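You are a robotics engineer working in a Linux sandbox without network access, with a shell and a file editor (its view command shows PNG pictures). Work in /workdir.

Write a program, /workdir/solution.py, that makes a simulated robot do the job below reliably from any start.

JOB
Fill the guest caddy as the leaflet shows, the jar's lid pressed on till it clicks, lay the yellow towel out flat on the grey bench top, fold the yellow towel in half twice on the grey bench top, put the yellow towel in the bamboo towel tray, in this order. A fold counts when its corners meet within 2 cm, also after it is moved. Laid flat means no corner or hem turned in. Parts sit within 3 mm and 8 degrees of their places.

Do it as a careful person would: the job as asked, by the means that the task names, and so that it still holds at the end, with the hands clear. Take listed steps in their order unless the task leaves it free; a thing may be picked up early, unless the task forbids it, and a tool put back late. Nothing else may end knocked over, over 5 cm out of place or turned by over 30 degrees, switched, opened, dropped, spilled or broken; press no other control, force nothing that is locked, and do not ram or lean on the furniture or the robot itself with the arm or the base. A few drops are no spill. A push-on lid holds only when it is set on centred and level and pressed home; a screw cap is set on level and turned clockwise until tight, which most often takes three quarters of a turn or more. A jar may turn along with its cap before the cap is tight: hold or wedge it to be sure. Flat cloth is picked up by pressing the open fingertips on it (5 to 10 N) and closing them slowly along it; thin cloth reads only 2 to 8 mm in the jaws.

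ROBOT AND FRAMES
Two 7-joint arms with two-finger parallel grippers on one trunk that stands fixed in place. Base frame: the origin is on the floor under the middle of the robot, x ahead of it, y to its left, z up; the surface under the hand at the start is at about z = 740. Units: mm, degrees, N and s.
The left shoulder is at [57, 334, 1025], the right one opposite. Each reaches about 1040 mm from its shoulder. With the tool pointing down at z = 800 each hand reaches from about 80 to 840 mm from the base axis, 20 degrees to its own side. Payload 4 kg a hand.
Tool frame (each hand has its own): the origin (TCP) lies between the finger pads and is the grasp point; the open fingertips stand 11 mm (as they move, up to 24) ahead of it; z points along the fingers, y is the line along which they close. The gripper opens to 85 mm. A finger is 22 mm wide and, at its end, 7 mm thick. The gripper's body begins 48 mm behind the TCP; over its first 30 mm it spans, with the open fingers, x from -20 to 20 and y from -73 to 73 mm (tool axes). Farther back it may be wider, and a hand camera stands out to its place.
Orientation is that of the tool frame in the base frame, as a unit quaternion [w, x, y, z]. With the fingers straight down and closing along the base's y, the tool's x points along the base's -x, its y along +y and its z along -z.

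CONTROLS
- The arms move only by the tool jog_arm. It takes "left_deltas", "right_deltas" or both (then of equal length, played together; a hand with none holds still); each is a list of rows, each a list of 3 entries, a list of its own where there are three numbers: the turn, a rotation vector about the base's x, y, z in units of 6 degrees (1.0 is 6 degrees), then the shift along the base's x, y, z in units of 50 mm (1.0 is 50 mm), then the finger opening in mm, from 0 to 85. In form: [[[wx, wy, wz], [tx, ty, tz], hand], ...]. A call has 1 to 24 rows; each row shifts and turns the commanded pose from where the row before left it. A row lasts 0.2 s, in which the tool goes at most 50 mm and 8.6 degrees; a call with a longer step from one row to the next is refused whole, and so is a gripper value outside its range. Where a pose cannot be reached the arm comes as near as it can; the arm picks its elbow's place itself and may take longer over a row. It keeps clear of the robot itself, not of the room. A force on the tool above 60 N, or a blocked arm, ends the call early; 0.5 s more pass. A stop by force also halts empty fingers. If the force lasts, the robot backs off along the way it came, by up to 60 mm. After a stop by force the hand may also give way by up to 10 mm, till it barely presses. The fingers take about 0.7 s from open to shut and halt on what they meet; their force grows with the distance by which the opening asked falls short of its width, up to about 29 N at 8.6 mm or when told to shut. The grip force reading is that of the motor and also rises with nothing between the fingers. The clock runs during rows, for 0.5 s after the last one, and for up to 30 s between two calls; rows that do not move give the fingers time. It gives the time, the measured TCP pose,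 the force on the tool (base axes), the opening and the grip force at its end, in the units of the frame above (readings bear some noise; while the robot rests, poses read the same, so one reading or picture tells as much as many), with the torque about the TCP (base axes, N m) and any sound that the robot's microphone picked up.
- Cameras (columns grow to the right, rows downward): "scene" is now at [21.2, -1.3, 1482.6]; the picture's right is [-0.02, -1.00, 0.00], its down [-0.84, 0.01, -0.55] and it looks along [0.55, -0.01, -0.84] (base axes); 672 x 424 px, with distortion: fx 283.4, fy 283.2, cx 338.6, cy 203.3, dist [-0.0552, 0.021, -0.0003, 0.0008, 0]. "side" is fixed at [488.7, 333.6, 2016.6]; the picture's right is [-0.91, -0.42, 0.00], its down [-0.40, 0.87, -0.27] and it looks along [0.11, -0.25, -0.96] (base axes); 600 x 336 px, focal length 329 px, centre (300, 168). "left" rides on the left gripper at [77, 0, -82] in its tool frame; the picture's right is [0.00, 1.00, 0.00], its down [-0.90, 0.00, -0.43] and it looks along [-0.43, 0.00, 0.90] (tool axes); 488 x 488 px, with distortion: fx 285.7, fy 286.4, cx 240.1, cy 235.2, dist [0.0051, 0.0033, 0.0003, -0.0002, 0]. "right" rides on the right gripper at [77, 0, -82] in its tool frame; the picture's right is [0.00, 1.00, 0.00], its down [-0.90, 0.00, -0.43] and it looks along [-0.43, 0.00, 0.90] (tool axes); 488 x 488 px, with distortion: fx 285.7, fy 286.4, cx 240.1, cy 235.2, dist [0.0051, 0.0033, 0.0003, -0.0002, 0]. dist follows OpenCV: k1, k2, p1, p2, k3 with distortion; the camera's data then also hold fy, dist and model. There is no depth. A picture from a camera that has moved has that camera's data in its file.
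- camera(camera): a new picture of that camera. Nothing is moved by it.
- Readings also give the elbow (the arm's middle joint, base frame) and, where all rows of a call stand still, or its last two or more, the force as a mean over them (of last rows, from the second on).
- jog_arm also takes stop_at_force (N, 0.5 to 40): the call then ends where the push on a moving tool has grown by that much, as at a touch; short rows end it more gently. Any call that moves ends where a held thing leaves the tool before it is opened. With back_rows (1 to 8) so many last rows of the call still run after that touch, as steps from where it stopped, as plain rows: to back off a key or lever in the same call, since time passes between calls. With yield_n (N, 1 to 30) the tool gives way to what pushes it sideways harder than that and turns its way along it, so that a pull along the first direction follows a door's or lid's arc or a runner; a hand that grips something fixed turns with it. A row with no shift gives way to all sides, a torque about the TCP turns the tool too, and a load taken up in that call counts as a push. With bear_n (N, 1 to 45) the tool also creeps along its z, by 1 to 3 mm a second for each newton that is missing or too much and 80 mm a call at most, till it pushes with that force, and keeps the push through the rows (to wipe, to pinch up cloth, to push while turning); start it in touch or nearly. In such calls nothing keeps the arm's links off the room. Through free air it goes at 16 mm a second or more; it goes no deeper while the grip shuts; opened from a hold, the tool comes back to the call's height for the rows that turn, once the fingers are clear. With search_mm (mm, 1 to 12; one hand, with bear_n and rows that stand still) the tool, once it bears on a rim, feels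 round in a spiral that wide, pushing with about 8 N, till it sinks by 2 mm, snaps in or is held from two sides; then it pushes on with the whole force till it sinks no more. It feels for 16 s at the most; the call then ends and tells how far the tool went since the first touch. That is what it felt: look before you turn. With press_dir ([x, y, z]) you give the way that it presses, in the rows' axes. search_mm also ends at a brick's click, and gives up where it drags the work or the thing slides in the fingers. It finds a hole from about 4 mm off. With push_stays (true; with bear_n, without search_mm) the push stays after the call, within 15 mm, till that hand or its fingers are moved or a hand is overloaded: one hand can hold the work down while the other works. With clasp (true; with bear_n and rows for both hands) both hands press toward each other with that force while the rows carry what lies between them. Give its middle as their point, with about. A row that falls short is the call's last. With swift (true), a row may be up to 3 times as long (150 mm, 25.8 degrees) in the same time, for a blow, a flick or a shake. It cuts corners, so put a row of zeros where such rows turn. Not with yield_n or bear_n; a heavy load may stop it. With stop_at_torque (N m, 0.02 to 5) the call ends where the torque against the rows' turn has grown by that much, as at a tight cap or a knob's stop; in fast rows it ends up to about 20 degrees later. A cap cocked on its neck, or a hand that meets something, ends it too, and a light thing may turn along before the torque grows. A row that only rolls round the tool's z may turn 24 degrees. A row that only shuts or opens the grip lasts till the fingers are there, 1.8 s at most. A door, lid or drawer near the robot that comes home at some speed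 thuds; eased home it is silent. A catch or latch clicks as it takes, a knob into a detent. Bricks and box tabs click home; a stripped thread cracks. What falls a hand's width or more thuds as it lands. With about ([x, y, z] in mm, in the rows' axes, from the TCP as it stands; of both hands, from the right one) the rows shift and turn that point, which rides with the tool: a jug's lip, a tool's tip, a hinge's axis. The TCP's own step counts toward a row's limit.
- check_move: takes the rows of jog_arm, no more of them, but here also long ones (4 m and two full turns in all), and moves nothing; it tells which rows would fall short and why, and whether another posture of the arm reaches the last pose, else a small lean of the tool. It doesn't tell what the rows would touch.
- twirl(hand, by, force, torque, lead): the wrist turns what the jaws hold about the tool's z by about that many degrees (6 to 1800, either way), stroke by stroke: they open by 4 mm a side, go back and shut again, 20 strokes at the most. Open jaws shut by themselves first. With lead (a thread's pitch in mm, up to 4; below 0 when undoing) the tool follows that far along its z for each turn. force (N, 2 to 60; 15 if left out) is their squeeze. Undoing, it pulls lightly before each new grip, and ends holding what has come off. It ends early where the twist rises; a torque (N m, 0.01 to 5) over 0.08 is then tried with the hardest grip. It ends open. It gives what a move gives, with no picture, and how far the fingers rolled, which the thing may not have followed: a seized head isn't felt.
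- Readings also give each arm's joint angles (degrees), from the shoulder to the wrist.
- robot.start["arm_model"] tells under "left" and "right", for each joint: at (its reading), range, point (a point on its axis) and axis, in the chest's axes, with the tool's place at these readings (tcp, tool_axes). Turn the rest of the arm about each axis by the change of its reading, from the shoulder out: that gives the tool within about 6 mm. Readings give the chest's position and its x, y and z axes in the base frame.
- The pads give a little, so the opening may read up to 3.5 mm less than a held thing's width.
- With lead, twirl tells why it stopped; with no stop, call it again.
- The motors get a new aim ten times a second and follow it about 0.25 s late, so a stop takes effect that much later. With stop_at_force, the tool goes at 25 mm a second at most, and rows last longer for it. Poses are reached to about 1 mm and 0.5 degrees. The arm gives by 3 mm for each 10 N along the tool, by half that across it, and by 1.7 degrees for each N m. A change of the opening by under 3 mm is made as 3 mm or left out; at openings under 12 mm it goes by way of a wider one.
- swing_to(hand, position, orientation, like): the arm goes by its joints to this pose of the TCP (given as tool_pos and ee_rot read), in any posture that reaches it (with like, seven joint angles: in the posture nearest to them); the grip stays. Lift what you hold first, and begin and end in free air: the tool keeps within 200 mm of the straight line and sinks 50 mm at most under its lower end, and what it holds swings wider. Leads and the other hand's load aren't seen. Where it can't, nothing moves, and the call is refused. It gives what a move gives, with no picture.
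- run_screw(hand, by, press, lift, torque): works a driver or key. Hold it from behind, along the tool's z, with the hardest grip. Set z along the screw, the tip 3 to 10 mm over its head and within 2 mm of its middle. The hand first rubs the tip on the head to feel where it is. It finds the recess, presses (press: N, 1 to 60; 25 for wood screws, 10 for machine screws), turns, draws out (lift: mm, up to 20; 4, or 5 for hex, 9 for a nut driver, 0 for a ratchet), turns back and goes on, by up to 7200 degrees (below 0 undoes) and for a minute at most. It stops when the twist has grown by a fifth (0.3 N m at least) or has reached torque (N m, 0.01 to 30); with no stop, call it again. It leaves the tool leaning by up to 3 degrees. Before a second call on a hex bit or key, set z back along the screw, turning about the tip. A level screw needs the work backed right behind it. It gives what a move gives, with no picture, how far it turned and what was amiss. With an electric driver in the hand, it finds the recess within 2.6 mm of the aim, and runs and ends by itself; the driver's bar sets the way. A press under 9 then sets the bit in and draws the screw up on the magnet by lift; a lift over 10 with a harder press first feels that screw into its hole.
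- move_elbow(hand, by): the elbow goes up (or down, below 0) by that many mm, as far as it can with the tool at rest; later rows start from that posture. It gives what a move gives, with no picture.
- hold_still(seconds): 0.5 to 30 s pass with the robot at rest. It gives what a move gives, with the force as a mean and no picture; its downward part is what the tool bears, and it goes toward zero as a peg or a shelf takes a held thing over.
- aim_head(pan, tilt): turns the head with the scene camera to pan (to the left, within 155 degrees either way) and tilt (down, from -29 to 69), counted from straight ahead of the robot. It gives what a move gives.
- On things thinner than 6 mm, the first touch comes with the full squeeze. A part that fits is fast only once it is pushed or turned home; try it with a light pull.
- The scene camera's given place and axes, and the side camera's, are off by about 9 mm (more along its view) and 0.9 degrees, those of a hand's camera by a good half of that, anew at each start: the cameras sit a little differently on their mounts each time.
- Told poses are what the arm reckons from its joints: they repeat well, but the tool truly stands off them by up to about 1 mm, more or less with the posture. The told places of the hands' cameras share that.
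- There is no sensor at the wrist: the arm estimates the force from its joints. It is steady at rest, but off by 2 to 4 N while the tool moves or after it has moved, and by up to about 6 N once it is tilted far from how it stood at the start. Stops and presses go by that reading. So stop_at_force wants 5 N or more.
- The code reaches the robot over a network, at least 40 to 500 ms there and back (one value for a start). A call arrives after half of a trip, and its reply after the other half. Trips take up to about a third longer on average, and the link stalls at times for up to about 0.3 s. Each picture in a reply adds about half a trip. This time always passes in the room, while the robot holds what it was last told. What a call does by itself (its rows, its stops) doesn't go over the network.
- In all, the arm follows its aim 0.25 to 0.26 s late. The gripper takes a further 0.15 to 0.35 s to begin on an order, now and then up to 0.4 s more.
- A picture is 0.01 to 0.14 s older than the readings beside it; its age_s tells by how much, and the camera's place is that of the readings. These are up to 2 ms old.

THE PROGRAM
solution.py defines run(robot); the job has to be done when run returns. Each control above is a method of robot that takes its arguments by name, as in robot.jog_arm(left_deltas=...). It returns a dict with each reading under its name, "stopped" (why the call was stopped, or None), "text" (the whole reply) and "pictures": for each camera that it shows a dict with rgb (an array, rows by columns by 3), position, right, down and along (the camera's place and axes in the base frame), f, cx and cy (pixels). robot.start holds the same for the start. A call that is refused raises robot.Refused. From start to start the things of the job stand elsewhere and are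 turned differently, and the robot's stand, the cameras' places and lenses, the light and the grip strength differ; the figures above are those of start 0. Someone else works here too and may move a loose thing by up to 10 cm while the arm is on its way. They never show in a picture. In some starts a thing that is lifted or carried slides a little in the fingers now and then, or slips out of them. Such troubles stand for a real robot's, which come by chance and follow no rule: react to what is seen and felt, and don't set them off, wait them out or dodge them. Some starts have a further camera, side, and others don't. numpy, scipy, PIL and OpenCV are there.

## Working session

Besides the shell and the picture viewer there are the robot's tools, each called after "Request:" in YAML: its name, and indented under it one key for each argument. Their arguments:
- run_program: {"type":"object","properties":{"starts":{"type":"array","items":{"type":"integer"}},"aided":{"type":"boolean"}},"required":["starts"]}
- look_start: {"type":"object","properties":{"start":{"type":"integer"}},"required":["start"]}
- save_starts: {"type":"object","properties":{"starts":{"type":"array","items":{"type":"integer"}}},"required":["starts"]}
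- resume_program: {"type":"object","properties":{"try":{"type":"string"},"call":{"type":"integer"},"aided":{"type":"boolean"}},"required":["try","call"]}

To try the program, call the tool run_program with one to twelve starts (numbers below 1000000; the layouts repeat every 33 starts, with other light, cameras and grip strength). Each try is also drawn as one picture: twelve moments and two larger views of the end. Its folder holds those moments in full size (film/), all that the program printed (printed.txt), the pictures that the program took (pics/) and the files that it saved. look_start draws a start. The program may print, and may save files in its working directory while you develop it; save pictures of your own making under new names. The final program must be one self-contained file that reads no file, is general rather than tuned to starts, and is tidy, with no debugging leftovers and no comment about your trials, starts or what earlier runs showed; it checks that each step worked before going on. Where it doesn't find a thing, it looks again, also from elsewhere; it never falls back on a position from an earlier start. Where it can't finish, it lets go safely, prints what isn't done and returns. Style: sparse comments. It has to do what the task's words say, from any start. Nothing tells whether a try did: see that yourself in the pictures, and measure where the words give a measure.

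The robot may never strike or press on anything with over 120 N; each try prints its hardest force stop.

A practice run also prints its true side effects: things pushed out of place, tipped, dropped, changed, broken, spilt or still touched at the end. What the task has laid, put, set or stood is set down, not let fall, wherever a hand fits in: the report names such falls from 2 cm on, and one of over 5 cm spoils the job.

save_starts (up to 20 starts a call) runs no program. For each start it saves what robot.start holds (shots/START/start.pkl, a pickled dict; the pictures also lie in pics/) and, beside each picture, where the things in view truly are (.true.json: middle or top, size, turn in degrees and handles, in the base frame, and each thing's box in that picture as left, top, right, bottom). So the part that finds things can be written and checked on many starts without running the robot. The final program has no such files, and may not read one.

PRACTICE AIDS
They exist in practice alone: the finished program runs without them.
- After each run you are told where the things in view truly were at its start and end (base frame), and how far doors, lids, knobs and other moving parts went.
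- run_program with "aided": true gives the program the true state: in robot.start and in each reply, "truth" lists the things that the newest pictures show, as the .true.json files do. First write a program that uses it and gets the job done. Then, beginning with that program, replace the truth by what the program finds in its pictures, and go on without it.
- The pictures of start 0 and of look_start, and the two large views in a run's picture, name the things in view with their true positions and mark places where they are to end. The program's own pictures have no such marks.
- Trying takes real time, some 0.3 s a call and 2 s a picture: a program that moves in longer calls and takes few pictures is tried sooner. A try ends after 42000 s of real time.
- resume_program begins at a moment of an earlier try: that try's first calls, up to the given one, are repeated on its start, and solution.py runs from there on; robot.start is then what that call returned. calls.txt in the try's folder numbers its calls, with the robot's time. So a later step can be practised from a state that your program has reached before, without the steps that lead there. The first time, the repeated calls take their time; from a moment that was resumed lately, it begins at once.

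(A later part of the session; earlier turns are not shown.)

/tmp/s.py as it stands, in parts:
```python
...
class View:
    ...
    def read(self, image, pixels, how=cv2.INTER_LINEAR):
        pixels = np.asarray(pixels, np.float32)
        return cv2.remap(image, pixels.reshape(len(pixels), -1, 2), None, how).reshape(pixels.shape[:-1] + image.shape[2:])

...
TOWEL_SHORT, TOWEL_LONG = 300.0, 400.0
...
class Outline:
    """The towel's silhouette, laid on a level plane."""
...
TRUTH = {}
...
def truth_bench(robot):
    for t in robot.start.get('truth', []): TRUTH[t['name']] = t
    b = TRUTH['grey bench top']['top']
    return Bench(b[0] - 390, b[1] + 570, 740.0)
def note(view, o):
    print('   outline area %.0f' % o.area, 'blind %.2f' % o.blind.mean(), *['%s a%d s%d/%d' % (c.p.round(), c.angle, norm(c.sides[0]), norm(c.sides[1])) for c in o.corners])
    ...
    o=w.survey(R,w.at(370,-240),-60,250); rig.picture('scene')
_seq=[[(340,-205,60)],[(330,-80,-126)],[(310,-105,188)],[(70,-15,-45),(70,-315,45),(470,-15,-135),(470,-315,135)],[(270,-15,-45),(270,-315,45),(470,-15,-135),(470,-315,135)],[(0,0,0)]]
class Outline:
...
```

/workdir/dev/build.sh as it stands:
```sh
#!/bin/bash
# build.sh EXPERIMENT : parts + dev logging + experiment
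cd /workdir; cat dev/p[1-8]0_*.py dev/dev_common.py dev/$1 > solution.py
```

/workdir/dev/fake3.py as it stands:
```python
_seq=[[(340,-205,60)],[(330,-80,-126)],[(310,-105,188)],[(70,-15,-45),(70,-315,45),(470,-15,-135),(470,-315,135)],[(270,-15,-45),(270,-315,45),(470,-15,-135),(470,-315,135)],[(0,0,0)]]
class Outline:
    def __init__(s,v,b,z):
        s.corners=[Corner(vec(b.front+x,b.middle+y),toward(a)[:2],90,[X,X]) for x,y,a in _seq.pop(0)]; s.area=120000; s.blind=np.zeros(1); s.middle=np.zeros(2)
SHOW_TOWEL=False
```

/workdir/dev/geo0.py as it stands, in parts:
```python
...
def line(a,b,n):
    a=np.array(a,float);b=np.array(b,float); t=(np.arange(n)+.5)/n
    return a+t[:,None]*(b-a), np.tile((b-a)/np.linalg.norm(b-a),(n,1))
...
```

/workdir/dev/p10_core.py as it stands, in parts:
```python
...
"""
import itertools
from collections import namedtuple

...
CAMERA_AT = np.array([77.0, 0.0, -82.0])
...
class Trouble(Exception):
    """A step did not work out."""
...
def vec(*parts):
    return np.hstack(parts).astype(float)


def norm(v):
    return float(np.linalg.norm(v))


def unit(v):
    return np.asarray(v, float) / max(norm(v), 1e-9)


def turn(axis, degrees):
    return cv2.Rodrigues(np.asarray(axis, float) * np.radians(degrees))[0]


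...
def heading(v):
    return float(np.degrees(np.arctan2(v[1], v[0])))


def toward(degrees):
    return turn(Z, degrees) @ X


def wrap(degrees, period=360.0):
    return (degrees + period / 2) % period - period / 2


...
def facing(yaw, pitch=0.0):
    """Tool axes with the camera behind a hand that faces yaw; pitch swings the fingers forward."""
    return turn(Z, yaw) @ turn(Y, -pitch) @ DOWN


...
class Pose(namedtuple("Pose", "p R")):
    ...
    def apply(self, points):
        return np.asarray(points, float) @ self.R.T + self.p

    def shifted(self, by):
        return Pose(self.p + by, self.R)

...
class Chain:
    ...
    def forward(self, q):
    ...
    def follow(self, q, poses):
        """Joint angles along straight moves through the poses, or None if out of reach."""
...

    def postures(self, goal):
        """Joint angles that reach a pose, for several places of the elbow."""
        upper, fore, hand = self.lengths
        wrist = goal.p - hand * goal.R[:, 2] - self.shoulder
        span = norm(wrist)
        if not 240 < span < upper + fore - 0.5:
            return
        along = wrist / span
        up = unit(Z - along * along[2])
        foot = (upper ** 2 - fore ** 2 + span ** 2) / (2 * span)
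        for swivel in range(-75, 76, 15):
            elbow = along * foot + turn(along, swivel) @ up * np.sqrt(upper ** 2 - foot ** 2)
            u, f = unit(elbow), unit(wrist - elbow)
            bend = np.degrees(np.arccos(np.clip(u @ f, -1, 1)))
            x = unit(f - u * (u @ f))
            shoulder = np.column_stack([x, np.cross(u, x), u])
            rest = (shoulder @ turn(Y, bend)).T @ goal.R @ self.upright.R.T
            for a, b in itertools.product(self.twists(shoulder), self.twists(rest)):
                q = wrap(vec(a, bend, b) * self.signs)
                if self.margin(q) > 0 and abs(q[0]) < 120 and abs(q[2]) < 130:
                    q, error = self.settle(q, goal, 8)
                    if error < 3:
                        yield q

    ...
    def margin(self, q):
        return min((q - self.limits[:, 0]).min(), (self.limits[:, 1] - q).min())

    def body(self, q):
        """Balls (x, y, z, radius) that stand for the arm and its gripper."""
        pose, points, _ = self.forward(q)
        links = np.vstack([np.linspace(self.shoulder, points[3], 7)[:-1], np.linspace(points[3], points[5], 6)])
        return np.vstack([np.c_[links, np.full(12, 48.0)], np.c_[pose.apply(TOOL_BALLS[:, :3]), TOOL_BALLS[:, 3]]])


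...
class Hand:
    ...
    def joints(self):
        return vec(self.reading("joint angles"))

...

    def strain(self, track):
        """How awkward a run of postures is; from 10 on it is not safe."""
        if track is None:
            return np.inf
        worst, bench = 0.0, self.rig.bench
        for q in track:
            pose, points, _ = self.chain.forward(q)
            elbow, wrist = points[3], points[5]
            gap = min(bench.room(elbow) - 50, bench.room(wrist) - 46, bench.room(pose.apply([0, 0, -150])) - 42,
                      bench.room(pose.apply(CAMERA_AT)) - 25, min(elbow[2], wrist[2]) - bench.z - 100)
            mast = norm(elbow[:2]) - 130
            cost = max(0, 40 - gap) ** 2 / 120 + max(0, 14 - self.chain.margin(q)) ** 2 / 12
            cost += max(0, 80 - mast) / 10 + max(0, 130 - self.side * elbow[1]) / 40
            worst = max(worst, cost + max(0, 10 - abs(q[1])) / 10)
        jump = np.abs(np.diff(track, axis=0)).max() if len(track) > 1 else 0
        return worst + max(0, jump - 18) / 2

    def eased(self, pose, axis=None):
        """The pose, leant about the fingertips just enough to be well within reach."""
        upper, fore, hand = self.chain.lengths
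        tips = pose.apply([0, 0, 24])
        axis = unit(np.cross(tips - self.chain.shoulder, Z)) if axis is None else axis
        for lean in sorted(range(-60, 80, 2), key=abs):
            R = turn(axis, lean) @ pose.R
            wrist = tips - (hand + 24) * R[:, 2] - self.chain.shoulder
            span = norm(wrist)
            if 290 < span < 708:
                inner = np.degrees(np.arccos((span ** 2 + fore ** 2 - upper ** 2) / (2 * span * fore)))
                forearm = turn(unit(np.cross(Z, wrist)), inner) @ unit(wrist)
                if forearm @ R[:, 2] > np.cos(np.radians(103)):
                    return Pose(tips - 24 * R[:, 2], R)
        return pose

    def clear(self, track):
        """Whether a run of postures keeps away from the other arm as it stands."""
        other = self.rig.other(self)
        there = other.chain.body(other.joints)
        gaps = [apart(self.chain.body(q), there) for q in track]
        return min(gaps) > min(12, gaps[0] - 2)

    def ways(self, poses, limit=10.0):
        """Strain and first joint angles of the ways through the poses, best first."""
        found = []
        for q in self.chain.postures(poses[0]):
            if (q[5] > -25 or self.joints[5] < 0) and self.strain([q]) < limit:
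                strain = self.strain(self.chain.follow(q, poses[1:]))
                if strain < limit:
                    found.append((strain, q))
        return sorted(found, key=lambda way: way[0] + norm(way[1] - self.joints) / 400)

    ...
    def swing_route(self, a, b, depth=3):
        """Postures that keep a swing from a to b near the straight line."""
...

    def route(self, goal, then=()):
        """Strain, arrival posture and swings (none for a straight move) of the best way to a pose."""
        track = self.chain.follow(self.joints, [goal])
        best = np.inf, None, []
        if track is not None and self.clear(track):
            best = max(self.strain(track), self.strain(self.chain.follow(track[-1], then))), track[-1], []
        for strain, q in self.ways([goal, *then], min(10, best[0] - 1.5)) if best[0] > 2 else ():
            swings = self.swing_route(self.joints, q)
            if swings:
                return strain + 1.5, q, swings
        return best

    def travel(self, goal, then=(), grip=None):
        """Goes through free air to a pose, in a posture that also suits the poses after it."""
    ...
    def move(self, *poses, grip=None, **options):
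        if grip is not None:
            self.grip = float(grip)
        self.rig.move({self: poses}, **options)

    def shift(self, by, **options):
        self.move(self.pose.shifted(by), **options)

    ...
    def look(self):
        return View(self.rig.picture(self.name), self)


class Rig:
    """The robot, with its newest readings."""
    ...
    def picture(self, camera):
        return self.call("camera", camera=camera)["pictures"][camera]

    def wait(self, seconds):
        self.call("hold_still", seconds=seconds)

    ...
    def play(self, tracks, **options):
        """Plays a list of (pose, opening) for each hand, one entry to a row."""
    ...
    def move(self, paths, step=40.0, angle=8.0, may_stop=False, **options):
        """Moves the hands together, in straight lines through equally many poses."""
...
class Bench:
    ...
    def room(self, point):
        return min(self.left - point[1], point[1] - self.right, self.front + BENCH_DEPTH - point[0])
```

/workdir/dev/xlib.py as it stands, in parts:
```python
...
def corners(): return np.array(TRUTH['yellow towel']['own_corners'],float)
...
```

View /workdir/v/a.png

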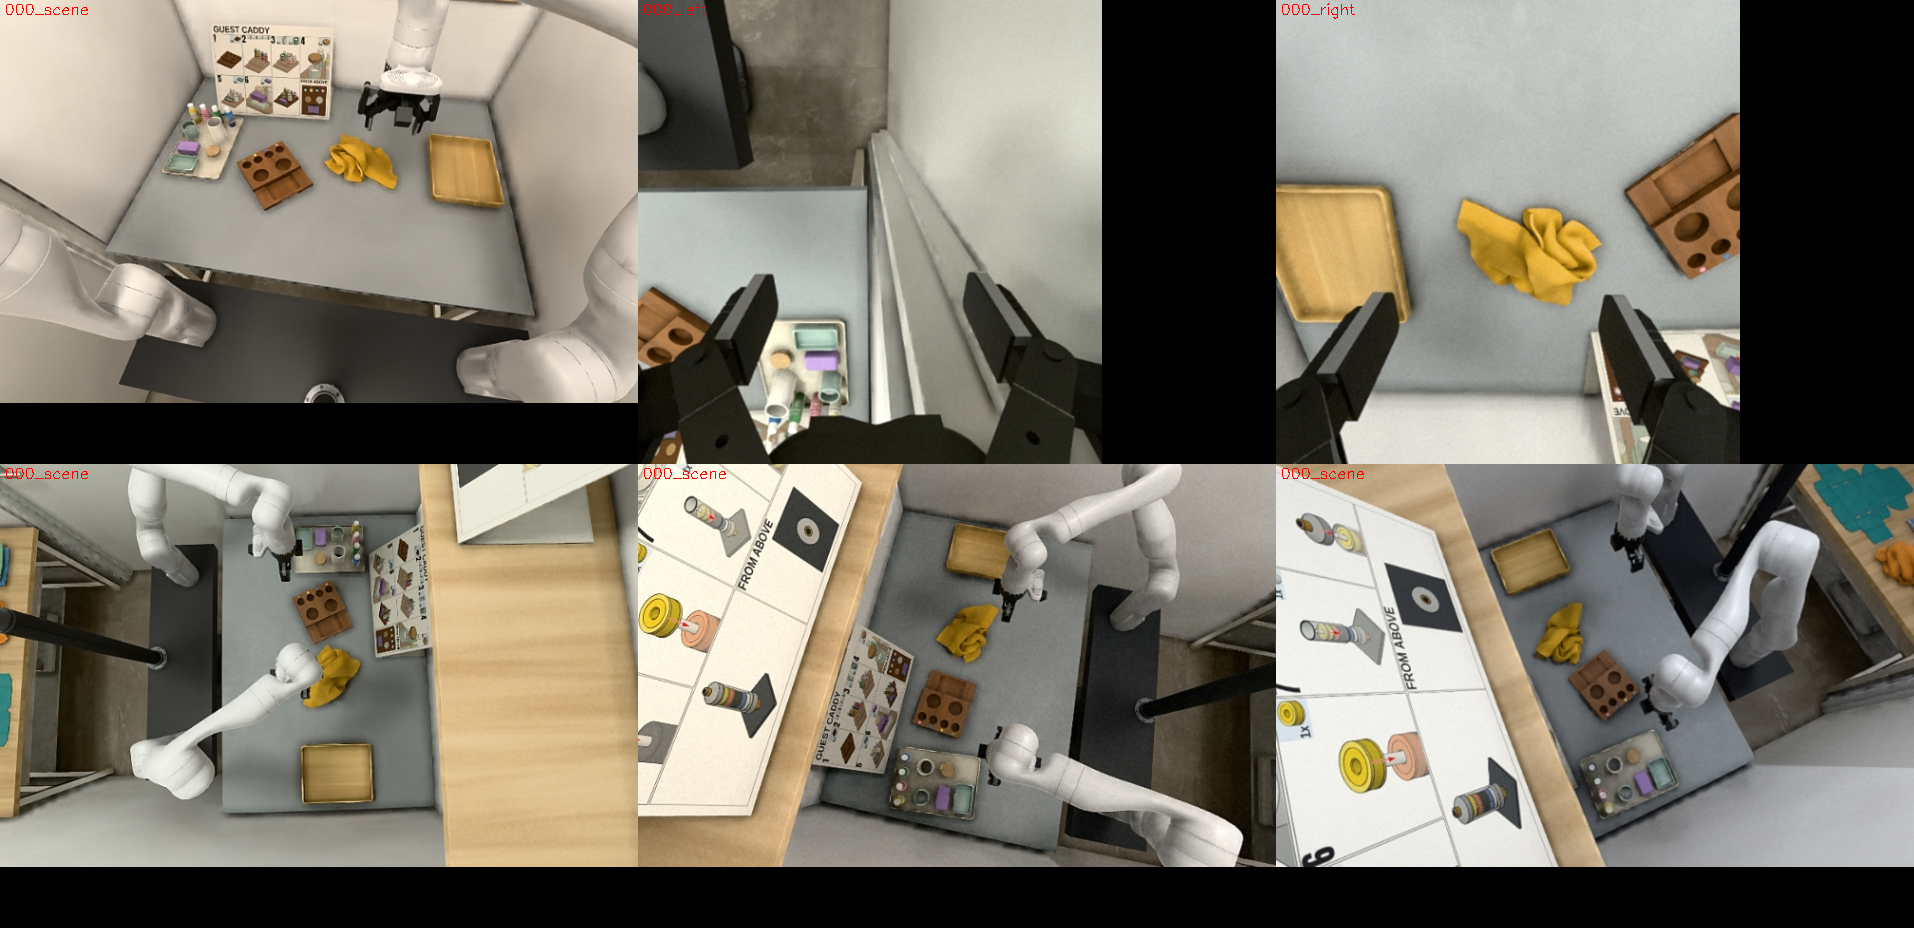

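```bash
cd /workdir; python3 - <<'E'
s=open('dev/p10_core.py').read()
old=s[s.index("    def strain(self, track):"):s.index("    def eased(self")]
new='''    def awkwardness(self, q):
        bench = self.rig.bench
        pose, points, _ = self.chain.forward(q)
        elbow, wrist = points[3], points[5]
        gap = min(bench.room(elbow) - 50, bench.room(wrist) - 46, bench.room(pose.apply([0, 0, -150])) - 42,
                  bench.room(pose.apply(CAMERA_AT)) - 25, min(elbow[2], wrist[2]) - bench.z - 100)
        return (max(0, 40 - gap) ** 2 / 120 + max(0, 14 - self.chain.margin(q)) ** 2 / 12
                + max(0, 210 - norm(elbow[:2])) / 10 + max(0, 130 - self.side * elbow[1]) / 40
                + max(0, 10 - abs(q[1])) / 10)

    def strain(self, track):
        """How awkward a run of postures is, not counting a way out of the first; from 10 on it is not safe."""
        if track is None:
            return np.inf
        costs = [self.awkwardness(q) for q in track]
        while len(costs) > 1 and costs[1] < costs[0] + 0.05:
            del costs[0]
        jump = np.abs(np.diff(track, axis=0)).max() if len(track) > 1 else 0
        return max(costs) + max(0, jump - 22) / 3

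'''
s=s.replace(old,new)
s=s.replace('''            if (q[5] > -25 or self.joints[5] < 0) and self.strain([q]) < limit:
                strain = self.strain(self.chain.follow(q, poses[1:]))
''','''            if (q[5] > -25 or self.joints[5] < 0) and self.awkwardness(q) < limit:
                strain = max(self.awkwardness(q), self.strain(self.chain.follow(q, poses[1:])))
''')
s=s.replace('''    def postures(self, goal):''','''    def stations(self, q, poses):
        """Joint angles at each of the poses in turn."""
        return [q := self.follow(q, [pose])[-1] for pose in poses]

    def postures(self, goal):''')
open('dev/p10_core.py','w').write(s)
E
cat > dev/p50_towel.py <<'E'


# ---------------------------------------------------------------- handling the towel

PINCH_OPENING = 36.0
TWISTS = {180: 0, 0: 1, 135: 3, -135: 3, 45: 3.5, -45: 3.5, 90: 4, -90: 4}
Spot = namedtuple("Spot", "p height inward")


class Hold:
    """How a hand pinches a corner: how far in, and how it is turned against the corner's middle line."""

    def __init__(self, hand, corner, twist, thickness=3.0):
        self.hand, self.twist = hand, twist
        self.depth = np.clip((35 if twist % 180 else 28) / np.tan(np.radians(corner.angle / 2)), 26, 60)
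        self.aside = 0
        if FOLD and twist % 90:
            closing = 1 if twist % 180 == 45 else -1
            self.depth, self.aside = 30, -closing * 11
        self.down = self.pose(Spot(corner.p, thickness + 6, heading(corner.inward)), level=True)

    def offset(self, inward):
        return (self.depth * toward(inward) + self.aside * toward(inward + 90))[:2]

    def pose(self, spot, level=False):
        """The tool's pose with the corner at a spot."""
        R = facing(spot.inward + self.twist)
        tips = vec(spot.p + self.offset(spot.inward), self.hand.rig.bench.z + spot.height)
        pose = self.hand.eased(Pose(tips - 24 * R[:, 2], R), R[:, 1] if level else None)
        return pose.shifted(Z * (11 * abs(pose.R[2, 0]) + (PINCH_OPENING / 2 + 7) * abs(pose.R[2, 1])))

    @property
    def place(self):
        return self.hand.pose.apply([0, 0, 24])[:2]

FOLD = False
class TowelWork:
    def __init__(self, rig, lane):
        self.rig, self.bench, self.lane = rig, rig.bench, lane
        self.holds = {}

    def at(self, x, y):
        return vec(self.bench.front + x, self.bench.middle + y)

    def park(self, hand):
        place = vec(self.bench.front + 170, self.bench.middle + hand.side * 360, self.bench.z + 280)
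        hand.travel(hand.eased(Pose(place, facing(hand.side * 80))))

    def survey(self, hand, centre, yaw, height=430):
        eye = vec(centre, self.bench.z + height) - 15 * toward(yaw)
        hand.travel(hand.eased(Pose(eye, facing(yaw, -8))))
        view = hand.look()
        outline = Outline([view], self.bench, self.bench.z + 3)
        note(view, outline)
        return outline

    def plan(self, corners, path, thickness, twists):
        """Holds for the corners that let the hands follow the path, which gives the spots for a hold."""
        @functools.cache
        def option(hand, twist):
            if hand not in corners:
                hold, q = self.holds[hand], hand.joints
                poses = [hand.pose, hand.pose, *map(hold.pose, path(hold))]
                strain = min(hand.strain(hand.chain.follow(q, poses)), 9)
            else:
                hold = Hold(hand, corners[hand], twist, thickness)
                poses = [hold.down.shifted(100 * Z), hold.down, *map(hold.pose, path(hold))]
                strain, q, _ = hand.route(poses[0], poses[1:], heed=len(corners) == 1)
            return strain, hold, poses, strain < 10 and [hand.chain.body(q) for q in hand.chain.stations(q, poses)]

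        hands = [hand for hand in self.rig.hands[::-1] if hand in corners or hand in self.holds]
        choices = itertools.product(*[twists[hand].items() if hand in corners else [(None, 0)] for hand in hands])
        best, chosen = np.inf, None
        for choice in sorted(choices, key=lambda choice: sum(cost for _, cost in choice)):
            cost = sum(cost for _, cost in choice)
            if cost + 1.5 * len(hands) >= best:
                break
            options = [option(hand, twist) for hand, (twist, _) in zip(hands, choice)]
            if all(bodies for *_, bodies in options):
                gap = min(map(apart, options[0][3], options[1][3])) if len(hands) == 2 else np.inf
                cost += sum(strain for strain, *_ in options) + max(0, 30 - gap) / 5
                if gap > 12 and cost < best:
                    best, chosen = cost, [(hold, poses) for _, hold, poses, _ in options if hold.hand in corners]
        if chosen is None:
            raise Trouble("the towel cannot be taken there")
        print('   plan', round(best, 1), [(h.hand.name, h.twist) for h, _ in chosen])
        return chosen

    def pinch(self, corners, path, thickness=3.0, twists=None, force=7):
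        chosen = self.plan(corners, path, thickness, twists or dict.fromkeys(corners, TWISTS))
        for hold, poses in chosen:
            hold.hand.travel(poses[0], poses[1:], grip=PINCH_OPENING)
            self.holds[hold.hand] = hold
        self.rig.move({hold.hand: [hold.down] for hold, _ in chosen}, step=30)
        openings = [PINCH_OPENING, *np.linspace(PINCH_OPENING, 0, 8)[1:], 0]
        self.rig.play({hand: [(hand.pose, opening) for opening in openings] for hand in corners},
                      bear_n=force, press_dir=[0, 0, -1])
        if min(hand.opening for hand in corners) < 2.2:
            raise Trouble("the pinch caught no cloth")

    def carry(self, path, part=slice(None), step=35, **options):
        self.rig.move({hand: [hold.pose(spot) for spot in path(hold)[part]] for hand, hold in self.holds.items()},
                      step=step, **options)

    def release(self, *hands):
        self.rig.play({hand: [(hand.pose, PINCH_OPENING)] for hand in hands})
        self.rig.move({hand: [hand.pose.shifted(100 * Z)] for hand in hands})
        for hand in hands:
            self.holds.pop(hand, None)

    def shake(self, by, times=2):
        self.rig.play({hand: [(hand.pose.shifted(sign * by), 0) for sign in [1, -1] * times + [0]]
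                       for hand in self.holds}, swift=True)

    def abreast(self, stations, y, inward):
        """A path for corners side by side; inward is the left one's, and the right one's mirrors it."""
        return lambda hold: [Spot(vec(self.bench.front + x, y + hold.hand.side * span / 2), height,
                                  hold.hand.side * inward) for x, height, span in stations]

    def trail(self, corner, caddy):
        """Lifts the towel by one corner and lays it down in a line behind the right hand."""
        end = self.at(100, -470)
        lines = [unit(self.at(x, 0) - end) for x in range(150, 400, 20)]
        along = max(lines, key=lambda u: min(norm(end + 540 * u - caddy), 190) - u[0])
        way = [Spot(corner.p, 150, heading(corner.inward))]
        way += [Spot(end + along * run, height, heading(along)) for run, height in ((520, 500), (275, 255), (30, 25), (0, 12))]
        self.pinch({self.rig.right: corner}, lambda hold: way)
        self.carry(lambda hold: way[:2], step=40)
        self.rig.wait(1)
        self.carry(lambda hold: way[2:])

    def open_up(self, tip):
        """With one corner held, takes the opposite one and lays the diagonal so that the other two show."""
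        left, right = self.rig.hands
        span, y = np.hypot(TOWEL_SHORT, TOWEL_LONG) - 12, self.bench.middle - 175
        path = self.abreast([(220, 200, span - 20), (280, 310, span - 15), (280, 310, span), (350, 270, span), (230, 150, span),
                             (100, 35, span), (70, 14, span)], y, -90)
        self.pinch({left: tip}, path)
        self.carry(path, slice(2))
        self.rig.picture("scene")
        self.carry(self.abreast([(280, 310, span + 50)], y, -90), step=3, stop_at_force=5)
        print("span", norm(self.holds[left].place - self.holds[right].place), [h.depth for h in self.holds.values()])
        self.carry(path, slice(2, 3))
        self.shake(45 * Z)
        self.rig.picture("scene")
        self.carry(path, slice(3, 4))
        self.rig.wait(1)
        self.carry(path, slice(4, None), step=25)

    def lay_flat(self, corners):
        """Hangs the towel by a short hem and lays it down away from the robot."""
        span = TOWEL_SHORT - 4
        path = self.abreast([(190, 200, span - 20), (110, 420, span - 15), (80, 400, span), (130, 330, span),
                             (420, 50, span), (472, 12, span)], self.lane, -135)
        self.pinch(corners, path)
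        self.carry(path, slice(2))
        self.rig.picture("scene")
        self.carry(self.abreast([(110, 420, span + 50)], self.lane, -135), step=3, stop_at_force=5)
        print("span", norm(self.holds[self.rig.left].place - self.holds[self.rig.right].place), [h.depth for h in self.holds.values()])
        self.carry(path, slice(2, 3))
        self.rig.wait(1)
        self.rig.picture("scene")
        self.carry(path, slice(3, None), step=25)
        self.release(*self.rig.hands)

    def fold(self, pairs, thickness, short, style):
        """Brings a corner in each hand over onto its partner."""
        def path(hold):
            corner, partner = pairs[hold.hand]
            inward, across = heading(corner.inward), unit(partner.p - corner.p)
            reach = norm(partner.p - corner.p) - 2 * hold.offset(inward) @ across - short
            return [Spot(corner.p + t * reach * across, 2 * thickness + 8 + reach * lift, inward)
                    for t, lift in ((0.08, 0.12), (0.38, 0.4), (0.58, 0.4), (0.9, 0.12), (1, 0))]

        global FOLD
        FOLD = True
        twists = {}
        for hand, (corner, partner) in pairs.items():
            t = 45 * np.sign(wrap(heading(partner.p - corner.p) - heading(corner.inward)))
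            t = [0, t, -t][style]
            twists[hand] = {wrap(t + 180): 0, t: 1}
        self.pinch({hand: pair[0] for hand, pair in pairs.items()}, path, thickness, twists)
        self.carry(path, slice(3), step=25)
        self.rig.picture("scene")
        self.carry(path, slice(3, None), step=20)
        self.rig.picture("scene")
        self.release(*pairs)
E
python3 - <<'E'
s=open('/workdir/dev/p10_core.py').read()
s=s.replace("import itertools\n","import functools\nimport itertools\n")
s=s.replace("def route(self, goal, then=()):","def route(self, goal, then=(), heed=True):")
s=s.replace("if track is not None and self.clear(track):","if track is not None and (not heed or self.clear(track)):")
s=s.replace("swings = self.swing_route(self.joints, q)\n            if swings:\n                return","swings = self.swing_route(self.joints, q) if heed else [q]\n            if swings:\n                return")
open('/workdir/dev/p10_core.py','w').write(s)
E
cat > dev/x3.py <<'E'
import os
def nearest(o,p): return min(o.corners,key=lambda c:norm(c.p-p)+abs(c.angle-90))
def run(robot):
    N=int(os.environ.get('N') or os.getcwd().split('start')[-1]) if 'start' in os.getcwd() or os.environ.get('N') else 0
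    print('variant',N%3,os.getcwd())
    rig=Rig(robot); b=rig.bench=truth_bench(robot); L,R=rig.hands
    w=TowelWork(rig,b.middle-170)
    if b.room(L.pose.p)<120: L.shift(Y*(b.room(L.pose.p)-120))
    w.park(L)
    o=w.survey(R,w.at(420,-130),-60,380)
    c=max(o.corners,key=lambda c:norm(c.p-o.middle)-2*abs(c.angle-90))
    w.trail(c,vec(TRUTH['walnut guest caddy']['centre'][:2])); rig.picture('scene')
    o=w.survey(L,w.at(170,-70),70,330)
    A=w.holds[R].place; c=max(o.corners,key=lambda c:norm(c.p-A)); print('length',norm(c.p-A))
    w.open_up(c); rig.picture('scene'); w.release(R)
    o=w.survey(R,w.at(220,-190),-60,400); rig.picture('scene')
    C=w.holds[L].place; c=nearest(o,C+[240,-155]); print('peak',c.p,norm(c.p-C))
    w.lay_flat({R:c}); w.park(L)
    o=w.survey(R,w.at(260,-165),-90,460); rig.picture('scene')
    k=[nearest(o,w.at(x,y)) for x in (70,470) for y in (-15,-315)]
    if o.area<105000: return
    w.fold({L:(k[0],k[2]),R:(k[1],k[3])},3,15,N%3); w.park(L)
    o=w.survey(R,w.at(370,-165),-60,330); rig.picture('scene')
    k=[nearest(o,w.at(x,y)) for x in (270,470) for y in (-15,-315)]
    w.fold({R:(k[2],k[3]),L:(k[0],k[1])},8,15,N%3); w.park(L)
    o=w.survey(R,w.at(370,-240),-60,250); rig.picture('scene')
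E
sed -i 's/\[(330,-80,-126)\]/[(170,0,-100)]/' dev/fake3.py
dev/build.sh x3.py; cat solution.py dev/fake3.py > /tmp/s.py; for i in 0 1 2 16 17 28 30 32 4 20; do echo == $i; N=$i python3 dev/mock.py $i /tmp/s.py 2>&1| grep -v "camera\|jog_a\|hold_\|outline\|span\|length\|peak\|wall\|^  File\|^    \S\|^ *~\|variant"| cut -c1-130; done
```

```text
== 0
   plan 2.0 [('right', 180)]
   plan 1.7 [('left', 180)]
   plan 1.7 [('right', 180)]
   plan 2.1 [('right', -180.0), ('left', -180.0)]
Traceback (most recent call last):
Trouble: the towel cannot be taken there
== 1
   plan 2.0 [('right', 180)]
   plan 1.7 [('left', 180)]
   plan 1.0 [('right', 180)]
   plan 1.8 [('right', np.float64(135.0)), ('left', np.float64(-135.0))]
Traceback (most recent call last):
Trouble: the towel cannot be taken there
== 2
   plan 2.0 [('right', 180)]
   plan 1.7 [('left', 180)]
   plan 1.0 [('right', 180)]
   plan 4.0 [('right', np.float64(45.0)), ('left', np.float64(135.0))]
#58 swing t=0.0 w=4  r [ 572.3 -161.9 1069.7] j[-12  50 -76  54  42 101  77] F[0. 0. 0.] o36.0  
   plan 5.0 [('right', np.float64(135.0)), ('left', np.float64(45.0))]
   !!!!! ARMS 21
   !!!!! ARMS 21
   !!!!! ARMS 21
   !!!!! ARMS 21
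4.8406641483306885
== 16
   plan 0.5 [('right', 180)]
   plan 0.5 [('left', 180)]
   plan 2.0 [('right', 180)]
   plan 2.7 [('right', np.float64(135.0)), ('left', np.float64(-135.0))]
#57 swing t=0.0 w=2  l [ 430.  250. 1020.] j[12 11  0 99  0 70 88] F[0. 0. 0.] o36.0  
Traceback (most recent call last):
Trouble: the towel cannot be taken there
== 17
   plan 1.0 [('right', 180)]
   plan 2.0 [('left', 180)]
   plan 1.3 [('right', 180)]
   plan 2.8 [('right', np.float64(-135.0)), ('left', np.float64(135.0))]
   plan 7.8 [('right', np.float64(135.0)), ('left', np.float64(45.0))]
#61 swing t=0.0 w=3  r [ 666.4 -154.   877.9] j[ -2  61 -52  54  44  81 142] F[0. 0. 0.] o36.0  
   !!!!! ARMS 15
   !!!!! ARMS 21
   !!!!! ARMS 21
3.369032382965088
== 28
   plan 1.2 [('right', 180)]
   plan 2.6 [('left', 180)]
   plan 2.2 [('right', 180)]
   plan 2.6 [('right', np.float64(135.0)), ('left', np.float64(-135.0))]
Traceback (most recent call last):
Trouble: the towel cannot be taken there
== 30
#2 swing t=0.0 w=0  l [ 257.7  495.1 1055.1] j[-79   8 -53 102  12  88 -16] F[0. 0. 0.] o85.0  
#3 swing t=0.0 w=0  l [ 379.9  449.9 1019.3] j[-80  33 -92 103  34  80  81] F[0. 0. 0.] o85.0  
   plan 2.7 [('right', 180)]
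   plan 1.8 [('left', 180)]
   plan 1.2 [('right', 180)]
   plan 1.5 [('right', -180.0), ('left', -180.0)]
Traceback (most recent call last):
Trouble: the towel cannot be taken there
== 32
#1 swing t=0.0 w=0  l [ 437.8  416.9 1030.2] j[ 48  17  77 102 -18  69  -9] F[0. 0. 0.] o85.2  
#2 swing t=0.0 w=0  l [ 379.8  449.7 1020.1] j[ 94 -33  84 106  33  80  82] F[0. 0. 0.] o85.2  
   plan 2.0 [('right', 180)]
#12 swing t=0.0 w=1  l [ 377.3  227.8 1045. ] j[ 81  -6  58 111   7  64  77] F[0. 0. 0.] o85.2  
#13 swing t=0.0 w=1  l [ 374.9    5.9 1069.9] j[ 66  19  36  83 -19  81  82] F[0. 0. 0.] o85.2  
   plan 3.0 [('left', 180)]
   plan 1.6 [('right', 180)]
   plan 3.2 [('right', np.float64(-135.0)), ('left', np.float64(135.0))]
Traceback (most recent call last):
Trouble: the towel cannot be taken there
== 4
#1 swing t=0.0 w=0  l [ 449.   351.4 1029.6] j[ 56  20  77 101 -20  71 -18] F[0. 0. 0.] o85.2  
#2 swing t=0.0 w=0  l [ 379.7  349.7 1020.1] j[103 -22  87 109  23  73  77] F[0. 0. 0.] o85.2  
   plan 1.9 [('right', 180)]
#12 swing t=0.0 w=1  l [ 377.3  127.8 1045. ] j[ 89   3  54 106   4  62  65] F[0. 0. 0.] o85.2  
#13 swing t=0.0 w=1  l [ 374.9  -94.1 1070. ] j[ 64  28  26  68 -20  84  71] F[0. 0. 0.] o85.2  
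   plan 3.0 [('left', 180)]
#15 swing t=0.0 w=1  l [375.  -65.8 971.5] j[51 31  1 78 -1 73 50] F[0. 0. 0.] o85.2  
#16 swing t=0.0 w=1  l [375.1 -37.5 873. ] j[ 34  37 -25  93  18  54  35] F[0. 0. 0.] o85.2  
   plan 1.0 [('right', 180)]
   plan 1.7 [('right', np.float64(135.0)), ('left', np.float64(-135.0))]
Traceback (most recent call last):
Trouble: the towel cannot be taken there
== 20
   plan 1.1 [('right', 180)]
   plan 1.4 [('left', 180)]
   plan 1.9 [('right', 180)]
   plan 5.5 [('right', np.float64(45.0)), ('left', np.float64(135.0))]
#47 swing t=0.0 w=3  r [ 389.5 -230.9 1037.7] j[ 16  11 -11  98  12  78 -37] F[0. 0. 0.] o36.0  
#48 swing t=0.0 w=3  r [ 309.  -301.8  875.4] j[  32   18    0  131   28   48 -143] F[0. 0. 0.] o36.0  
#59 swing t=0.0 w=3  r [ 572.3 -161.9 1069.7] j[-12  50 -76  54  42 101  77] F[0. 0. 0.] o36.0  
   plan 4.9 [('right', np.float64(135.0)), ('left', np.float64(45.0))]
   !!!!! ARMS 21
   !!!!! ARMS 21
   !!!!! ARMS 21
   !!!!! ARMS 21
3.50742244720459
```

```bash
cd /workdir; python3 - <<'E'
s=open('/workdir/dev/p50_towel.py').read()
s=s.replace("TWISTS = {180: 0, 0: 1, 135: 3, -135: 3, 45: 3.5, -45: 3.5, 90: 4, -90: 4}","TWISTS = {180: 0, 0: 1, 135: 3, -135: 3, 45: 3.5, -45: 3.5, 90: 4, -90: 4}\nLEANS = {0: 0, 18: 1.5, -18: 1.5}")
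s=s.replace("def __init__(self, hand, corner, twist, thickness=3.0):\n        self.hand, self.twist = hand, twist","def __init__(self, hand, corner, twist, lean, thickness):\n        self.hand, self.twist, self.lean = hand, twist, lean")
s=s.replace("R = facing(spot.inward + self.twist)","R = facing(spot.inward + self.twist, self.lean)")
s=s.replace("def option(hand, twist):","def option(hand, twist, lean):").replace("Hold(hand, corners[hand], twist, thickness)","Hold(hand, corners[hand], twist, lean, thickness)")
s=s.replace("""        choices = itertools.product(*[twists[hand].items() if hand in corners else [(None, 0)] for hand in hands])
""","""        choices = itertools.product(*[[((twist, lean), twists[hand][twist] + LEANS[lean])
                                       for twist in twists[hand] for lean in LEANS] if hand in corners else [((0, 0), 0)]
                                      for hand in hands])
""")
s=s.replace("option(hand, twist) for hand, (twist, _) in","option(hand, *manner) for hand, (manner, _) in").replace("(h.hand.name, h.twist)","(h.hand.name, int(h.twist), h.lean)")
open('/workdir/dev/p50_towel.py','w').write(s)
E
dev/build.sh x3.py; cat solution.py dev/fake3.py > /tmp/s.py; for i in 0 1 2 16 17 28 30 32 4 3; do echo == $i; N=$i python3 dev/mock.py $i /tmp/s.py 2>&1| grep -v "camera\|jog_a\|hold_\|outline\|span\|length\|peak\|wall\|^  File\|^    \S\|^ *~\|variant"| cut -c1-130 | tail -n +4; done
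```

```text
== 0
   plan 2.1 [('right', -180, 0), ('left', -180, 0)]
   plan 5.0 [('right', -180, 0), ('left', 0, 18)]
#61 swing t=0.0 w=5  r [660.2 -44.8 878. ] j[  31   58   17   44  -15   80 -154] F[0. 0. 0.] o36.0  
   !!!!! ARMS 20
#72 swing t=0.0 w=5  r [ 616.1 -263.6  938.9] j[ -6  48 -22  56  10  87 -19] F[0. 0. 0.] o36.0  
#73 swing t=0.0 w=5  r [ 572.4 -237.   989.8] j[-22  47 -62  70  32  85  87] F[0. 0. 0.] o36.0  
5.468916177749634
== 1
   plan 1.8 [('right', 135, 0), ('left', -135, 0)]
   plan 6.1 [('right', -135, 18), ('left', 135, -18)]
#61 swing t=0.0 w=6  r [651.  -45.8 880.2] j[ 26  52  19  61 -35  68 -92] F[0. 0. 0.] o36.0  
#72 swing t=0.0 w=6  r [ 572.5 -237.   990. ] j[ -7  36 -24  70   6  79 106] F[0. 0. 0.] o36.0  
5.9508056640625
== 2
   plan 4.0 [('right', 45, 0), ('left', 135, 0)]
#58 swing t=0.0 w=4  r [ 572.3 -161.9 1069.7] j[-12  50 -76  54  42 101  77] F[0. 0. 0.] o36.0  
   plan 5.0 [('right', 135, 0), ('left', 45, 0)]
   !!!!! ARMS 21
   !!!!! ARMS 21
   !!!!! ARMS 21
   !!!!! ARMS 21
5.055863857269287
== 16
   plan 2.7 [('right', 135, 0), ('left', -135, 0)]
#57 swing t=0.0 w=2  l [ 430.  250. 1020.] j[12 11  0 99  0 70 88] F[0. 0. 0.] o36.0  
   plan 6.9 [('right', 45, -18), ('left', 135, -18)]
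4.653992414474487
== 17
   plan 2.8 [('right', -135, 0), ('left', 135, 0)]
   plan 7.4 [('right', 135, 0), ('left', 45, 18)]
#61 swing t=0.0 w=4  r [ 666.4 -154.   877.9] j[ -2  61 -52  54  44  81 142] F[0. 0. 0.] o36.0  
4.550596475601196
== 28
   plan 2.6 [('right', 135, 0), ('left', -135, 0)]
   plan 6.5 [('right', -135, 18), ('left', 135, -18)]
#61 swing t=0.0 w=5  r [651.  -95.8 880.2] j[ 22  50  19  65 -35  68 -86] F[0. 0. 0.] o36.0  
#72 swing t=0.0 w=5  r [ 572.5 -287.   990. ] j[-12  35 -24  71   6  79 111] F[0. 0. 0.] o36.0  
4.904597282409668
== 30
   plan 1.8 [('left', 180, 0)]
   plan 1.2 [('right', 180, 0)]
   plan 1.5 [('right', -180, 0), ('left', -180, 0)]
   plan 5.2 [('right', -180, 0), ('left', 0, 18)]
#63 swing t=0.0 w=5  r [659.6  54.6 878.4] j[  35   67   16   24  -15   88 -164] F[0. 0. 0.] o36.0  
#74 swing t=0.0 w=5  r [ 616.1 -163.6  938.9] j[  5  50 -22  52  10  87 -29] F[0. 0. 0.] o36.0  
#75 swing t=0.0 w=5  r [ 572.4 -137.   989.8] j[ -9  48 -60  65  32  85  78] F[0. 0. 0.] o36.0  
4.995677471160889
== 32
#12 swing t=0.0 w=1  l [ 377.3  227.8 1045. ] j[ 81  -6  58 111   7  64  77] F[0. 0. 0.] o85.2  
#13 swing t=0.0 w=1  l [ 374.9    5.9 1069.9] j[ 66  19  36  83 -19  81  82] F[0. 0. 0.] o85.2  
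   plan 3.0 [('left', 180, 0)]
   plan 1.6 [('right', 180, 0)]
   plan 3.2 [('right', -135, 0), ('left', 135, 0)]
   plan 5.5 [('right', 135, 0), ('left', 45, 18)]
#63 swing t=0.0 w=5  r [665.7  46.  878.4] j[ 30  69 -16  21  16  89 145] F[0. 0. 0.] o36.0  
#64 swing t=0.0 w=5  l [432.8 248.3 949.9] j[ 15  33 -24  92  32  86 101] F[0. 0. 0.] o36.0  
#65 swing t=0.0 w=5  l [459.3 147.2 914.9] j[ 10  44 -52  92  52  86  92] F[0. 0. 0.] o36.0  
#66 swing t=0.0 w=5  l [485.8  46.1 879.9] j[ -1  58 -79 102  78  76  82] F[0. 0. 0.] o36.0  
#75 swing t=0.0 w=6  l [432.9 134.6 954.7] j[-19  43 -84 105  53  73  62] F[0. 0. 0.] o36.0  
#76 swing t=0.0 w=6  l [ 379.9  449.9 1019.3] j[-80  33 -92 103  34  80  81] F[0. 0. 0.] o36.0  
5.5579259395599365
== 4
#12 swing t=0.0 w=1  l [ 377.3  127.8 1045. ] j[ 89   3  54 106   4  62  65] F[0. 0. 0.] o85.2  
#13 swing t=0.0 w=1  l [ 374.9  -94.1 1070. ] j[ 64  28  26  68 -20  84  71] F[0. 0. 0.] o85.2  
   plan 3.0 [('left', 180, 0)]
#15 swing t=0.0 w=1  l [375.  -65.8 971.5] j[51 31  1 78 -1 73 50] F[0. 0. 0.] o85.2  
#16 swing t=0.0 w=1  l [375.1 -37.5 873. ] j[ 34  37 -25  93  18  54  35] F[0. 0. 0.] o85.2  
   plan 1.0 [('right', 180, 0)]
   plan 1.7 [('right', 135, 0), ('left', -135, 0)]
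   plan 6.2 [('right', -135, 18), ('left', 135, -18)]
#65 swing t=0.0 w=5  r [651.  -45.8 880.2] j[ 26  52  19  61 -35  68 -92] F[0. 0. 0.] o36.0  
#76 swing t=0.0 w=5  r [ 572.5 -237.   990. ] j[ -7  36 -24  70   6  79 106] F[0. 0. 0.] o36.0  
5.463491678237915
== 3
   plan 1.8 [('right', -180, 0), ('left', -180, 0)]
   plan 5.5 [('right', 0, 0), ('left', -180, -18)]
4.2657575607299805
```

```bash
cd /workdir; ls dev; wc -l dev/*.py solution.py; cat dev/x3.py
```

```text
base0.py
build.sh
cal0.npy
cal1.npy
dev_common.py
exp.py
fake3.py
geo0.py
kin0.py
mock.py
mont.py
off.py
ov.py
p10_core.py
p20_vision.py
p40_outline.py
p50_towel.py
t1.py
t2.py
t3.py
t4.py
t5.py
t6.py
x1.py
x2.py
x3.py
xlib.py
    33 dev/base0.py
    36 dev/dev_common.py
    44 dev/exp.py
     5 dev/fake3.py
    39 dev/geo0.py
    26 dev/kin0.py
    39 dev/mock.py
    14 dev/mont.py
    38 dev/off.py
    10 dev/ov.py
   452 dev/p10_core.py
    99 dev/p20_vision.py
    88 dev/p40_outline.py
   190 dev/p50_towel.py
    35 dev/t1.py
    35 dev/t2.py
    21 dev/t3.py
    22 dev/t4.py
    21 dev/t5.py
     6 dev/t6.py
    19 dev/x1.py
    11 dev/x2.py
    26 dev/x3.py
    59 dev/xlib.py
   891 solution.py
  2259 total
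import os
def nearest(o,p): return min(o.corners,key=lambda c:norm(c.p-p)+abs(c.angle-90))
def run(robot):
    N=int(os.environ.get('N') or os.getcwd().split('start')[-1]) if 'start' in os.getcwd() or os.environ.get('N') else 0
    print('variant',N%3,os.getcwd())
    rig=Rig(robot); b=rig.bench=truth_bench(robot); L,R=rig.hands
    w=TowelWork(rig,b.middle-170)
    if b.room(L.pose.p)<120: L.shift(Y*(b.room(L.pose.p)-120))
    w.park(L)
    o=w.survey(R,w.at(420,-130),-60,380)
    c=max(o.corners,key=lambda c:norm(c.p-o.middle)-2*abs(c.angle-90))
    w.trail(c,vec(TRUTH['walnut guest caddy']['centre'][:2])); rig.picture('scene')
    o=w.survey(L,w.at(170,-70),70,330)
    A=w.holds[R].place; c=max(o.corners,key=lambda c:norm(c.p-A)); print('length',norm(c.p-A))
    w.open_up(c); rig.picture('scene'); w.release(R)
    o=w.survey(R,w.at(220,-190),-60,400); rig.picture('scene')
    C=w.holds[L].place; c=nearest(o,C+[240,-155]); print('peak',c.p,norm(c.p-C))
    w.lay_flat({R:c}); w.park(L)
    o=w.survey(R,w.at(260,-165),-90,460); rig.picture('scene')
    k=[nearest(o,w.at(x,y)) for x in (70,470) for y in (-15,-315)]
    if o.area<105000: return
    w.fold({L:(k[0],k[2]),R:(k[1],k[3])},3,15,N%3); w.park(L)
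    o=w.survey(R,w.at(370,-165),-60,330); rig.picture('scene')
    k=[nearest(o,w.at(x,y)) for x in (270,470) for y in (-15,-315)]
    w.fold({R:(k[2],k[3]),L:(k[0],k[1])},8,15,N%3); w.park(L)
    o=w.survey(R,w.at(370,-240),-60,250); rig.picture('scene')
```

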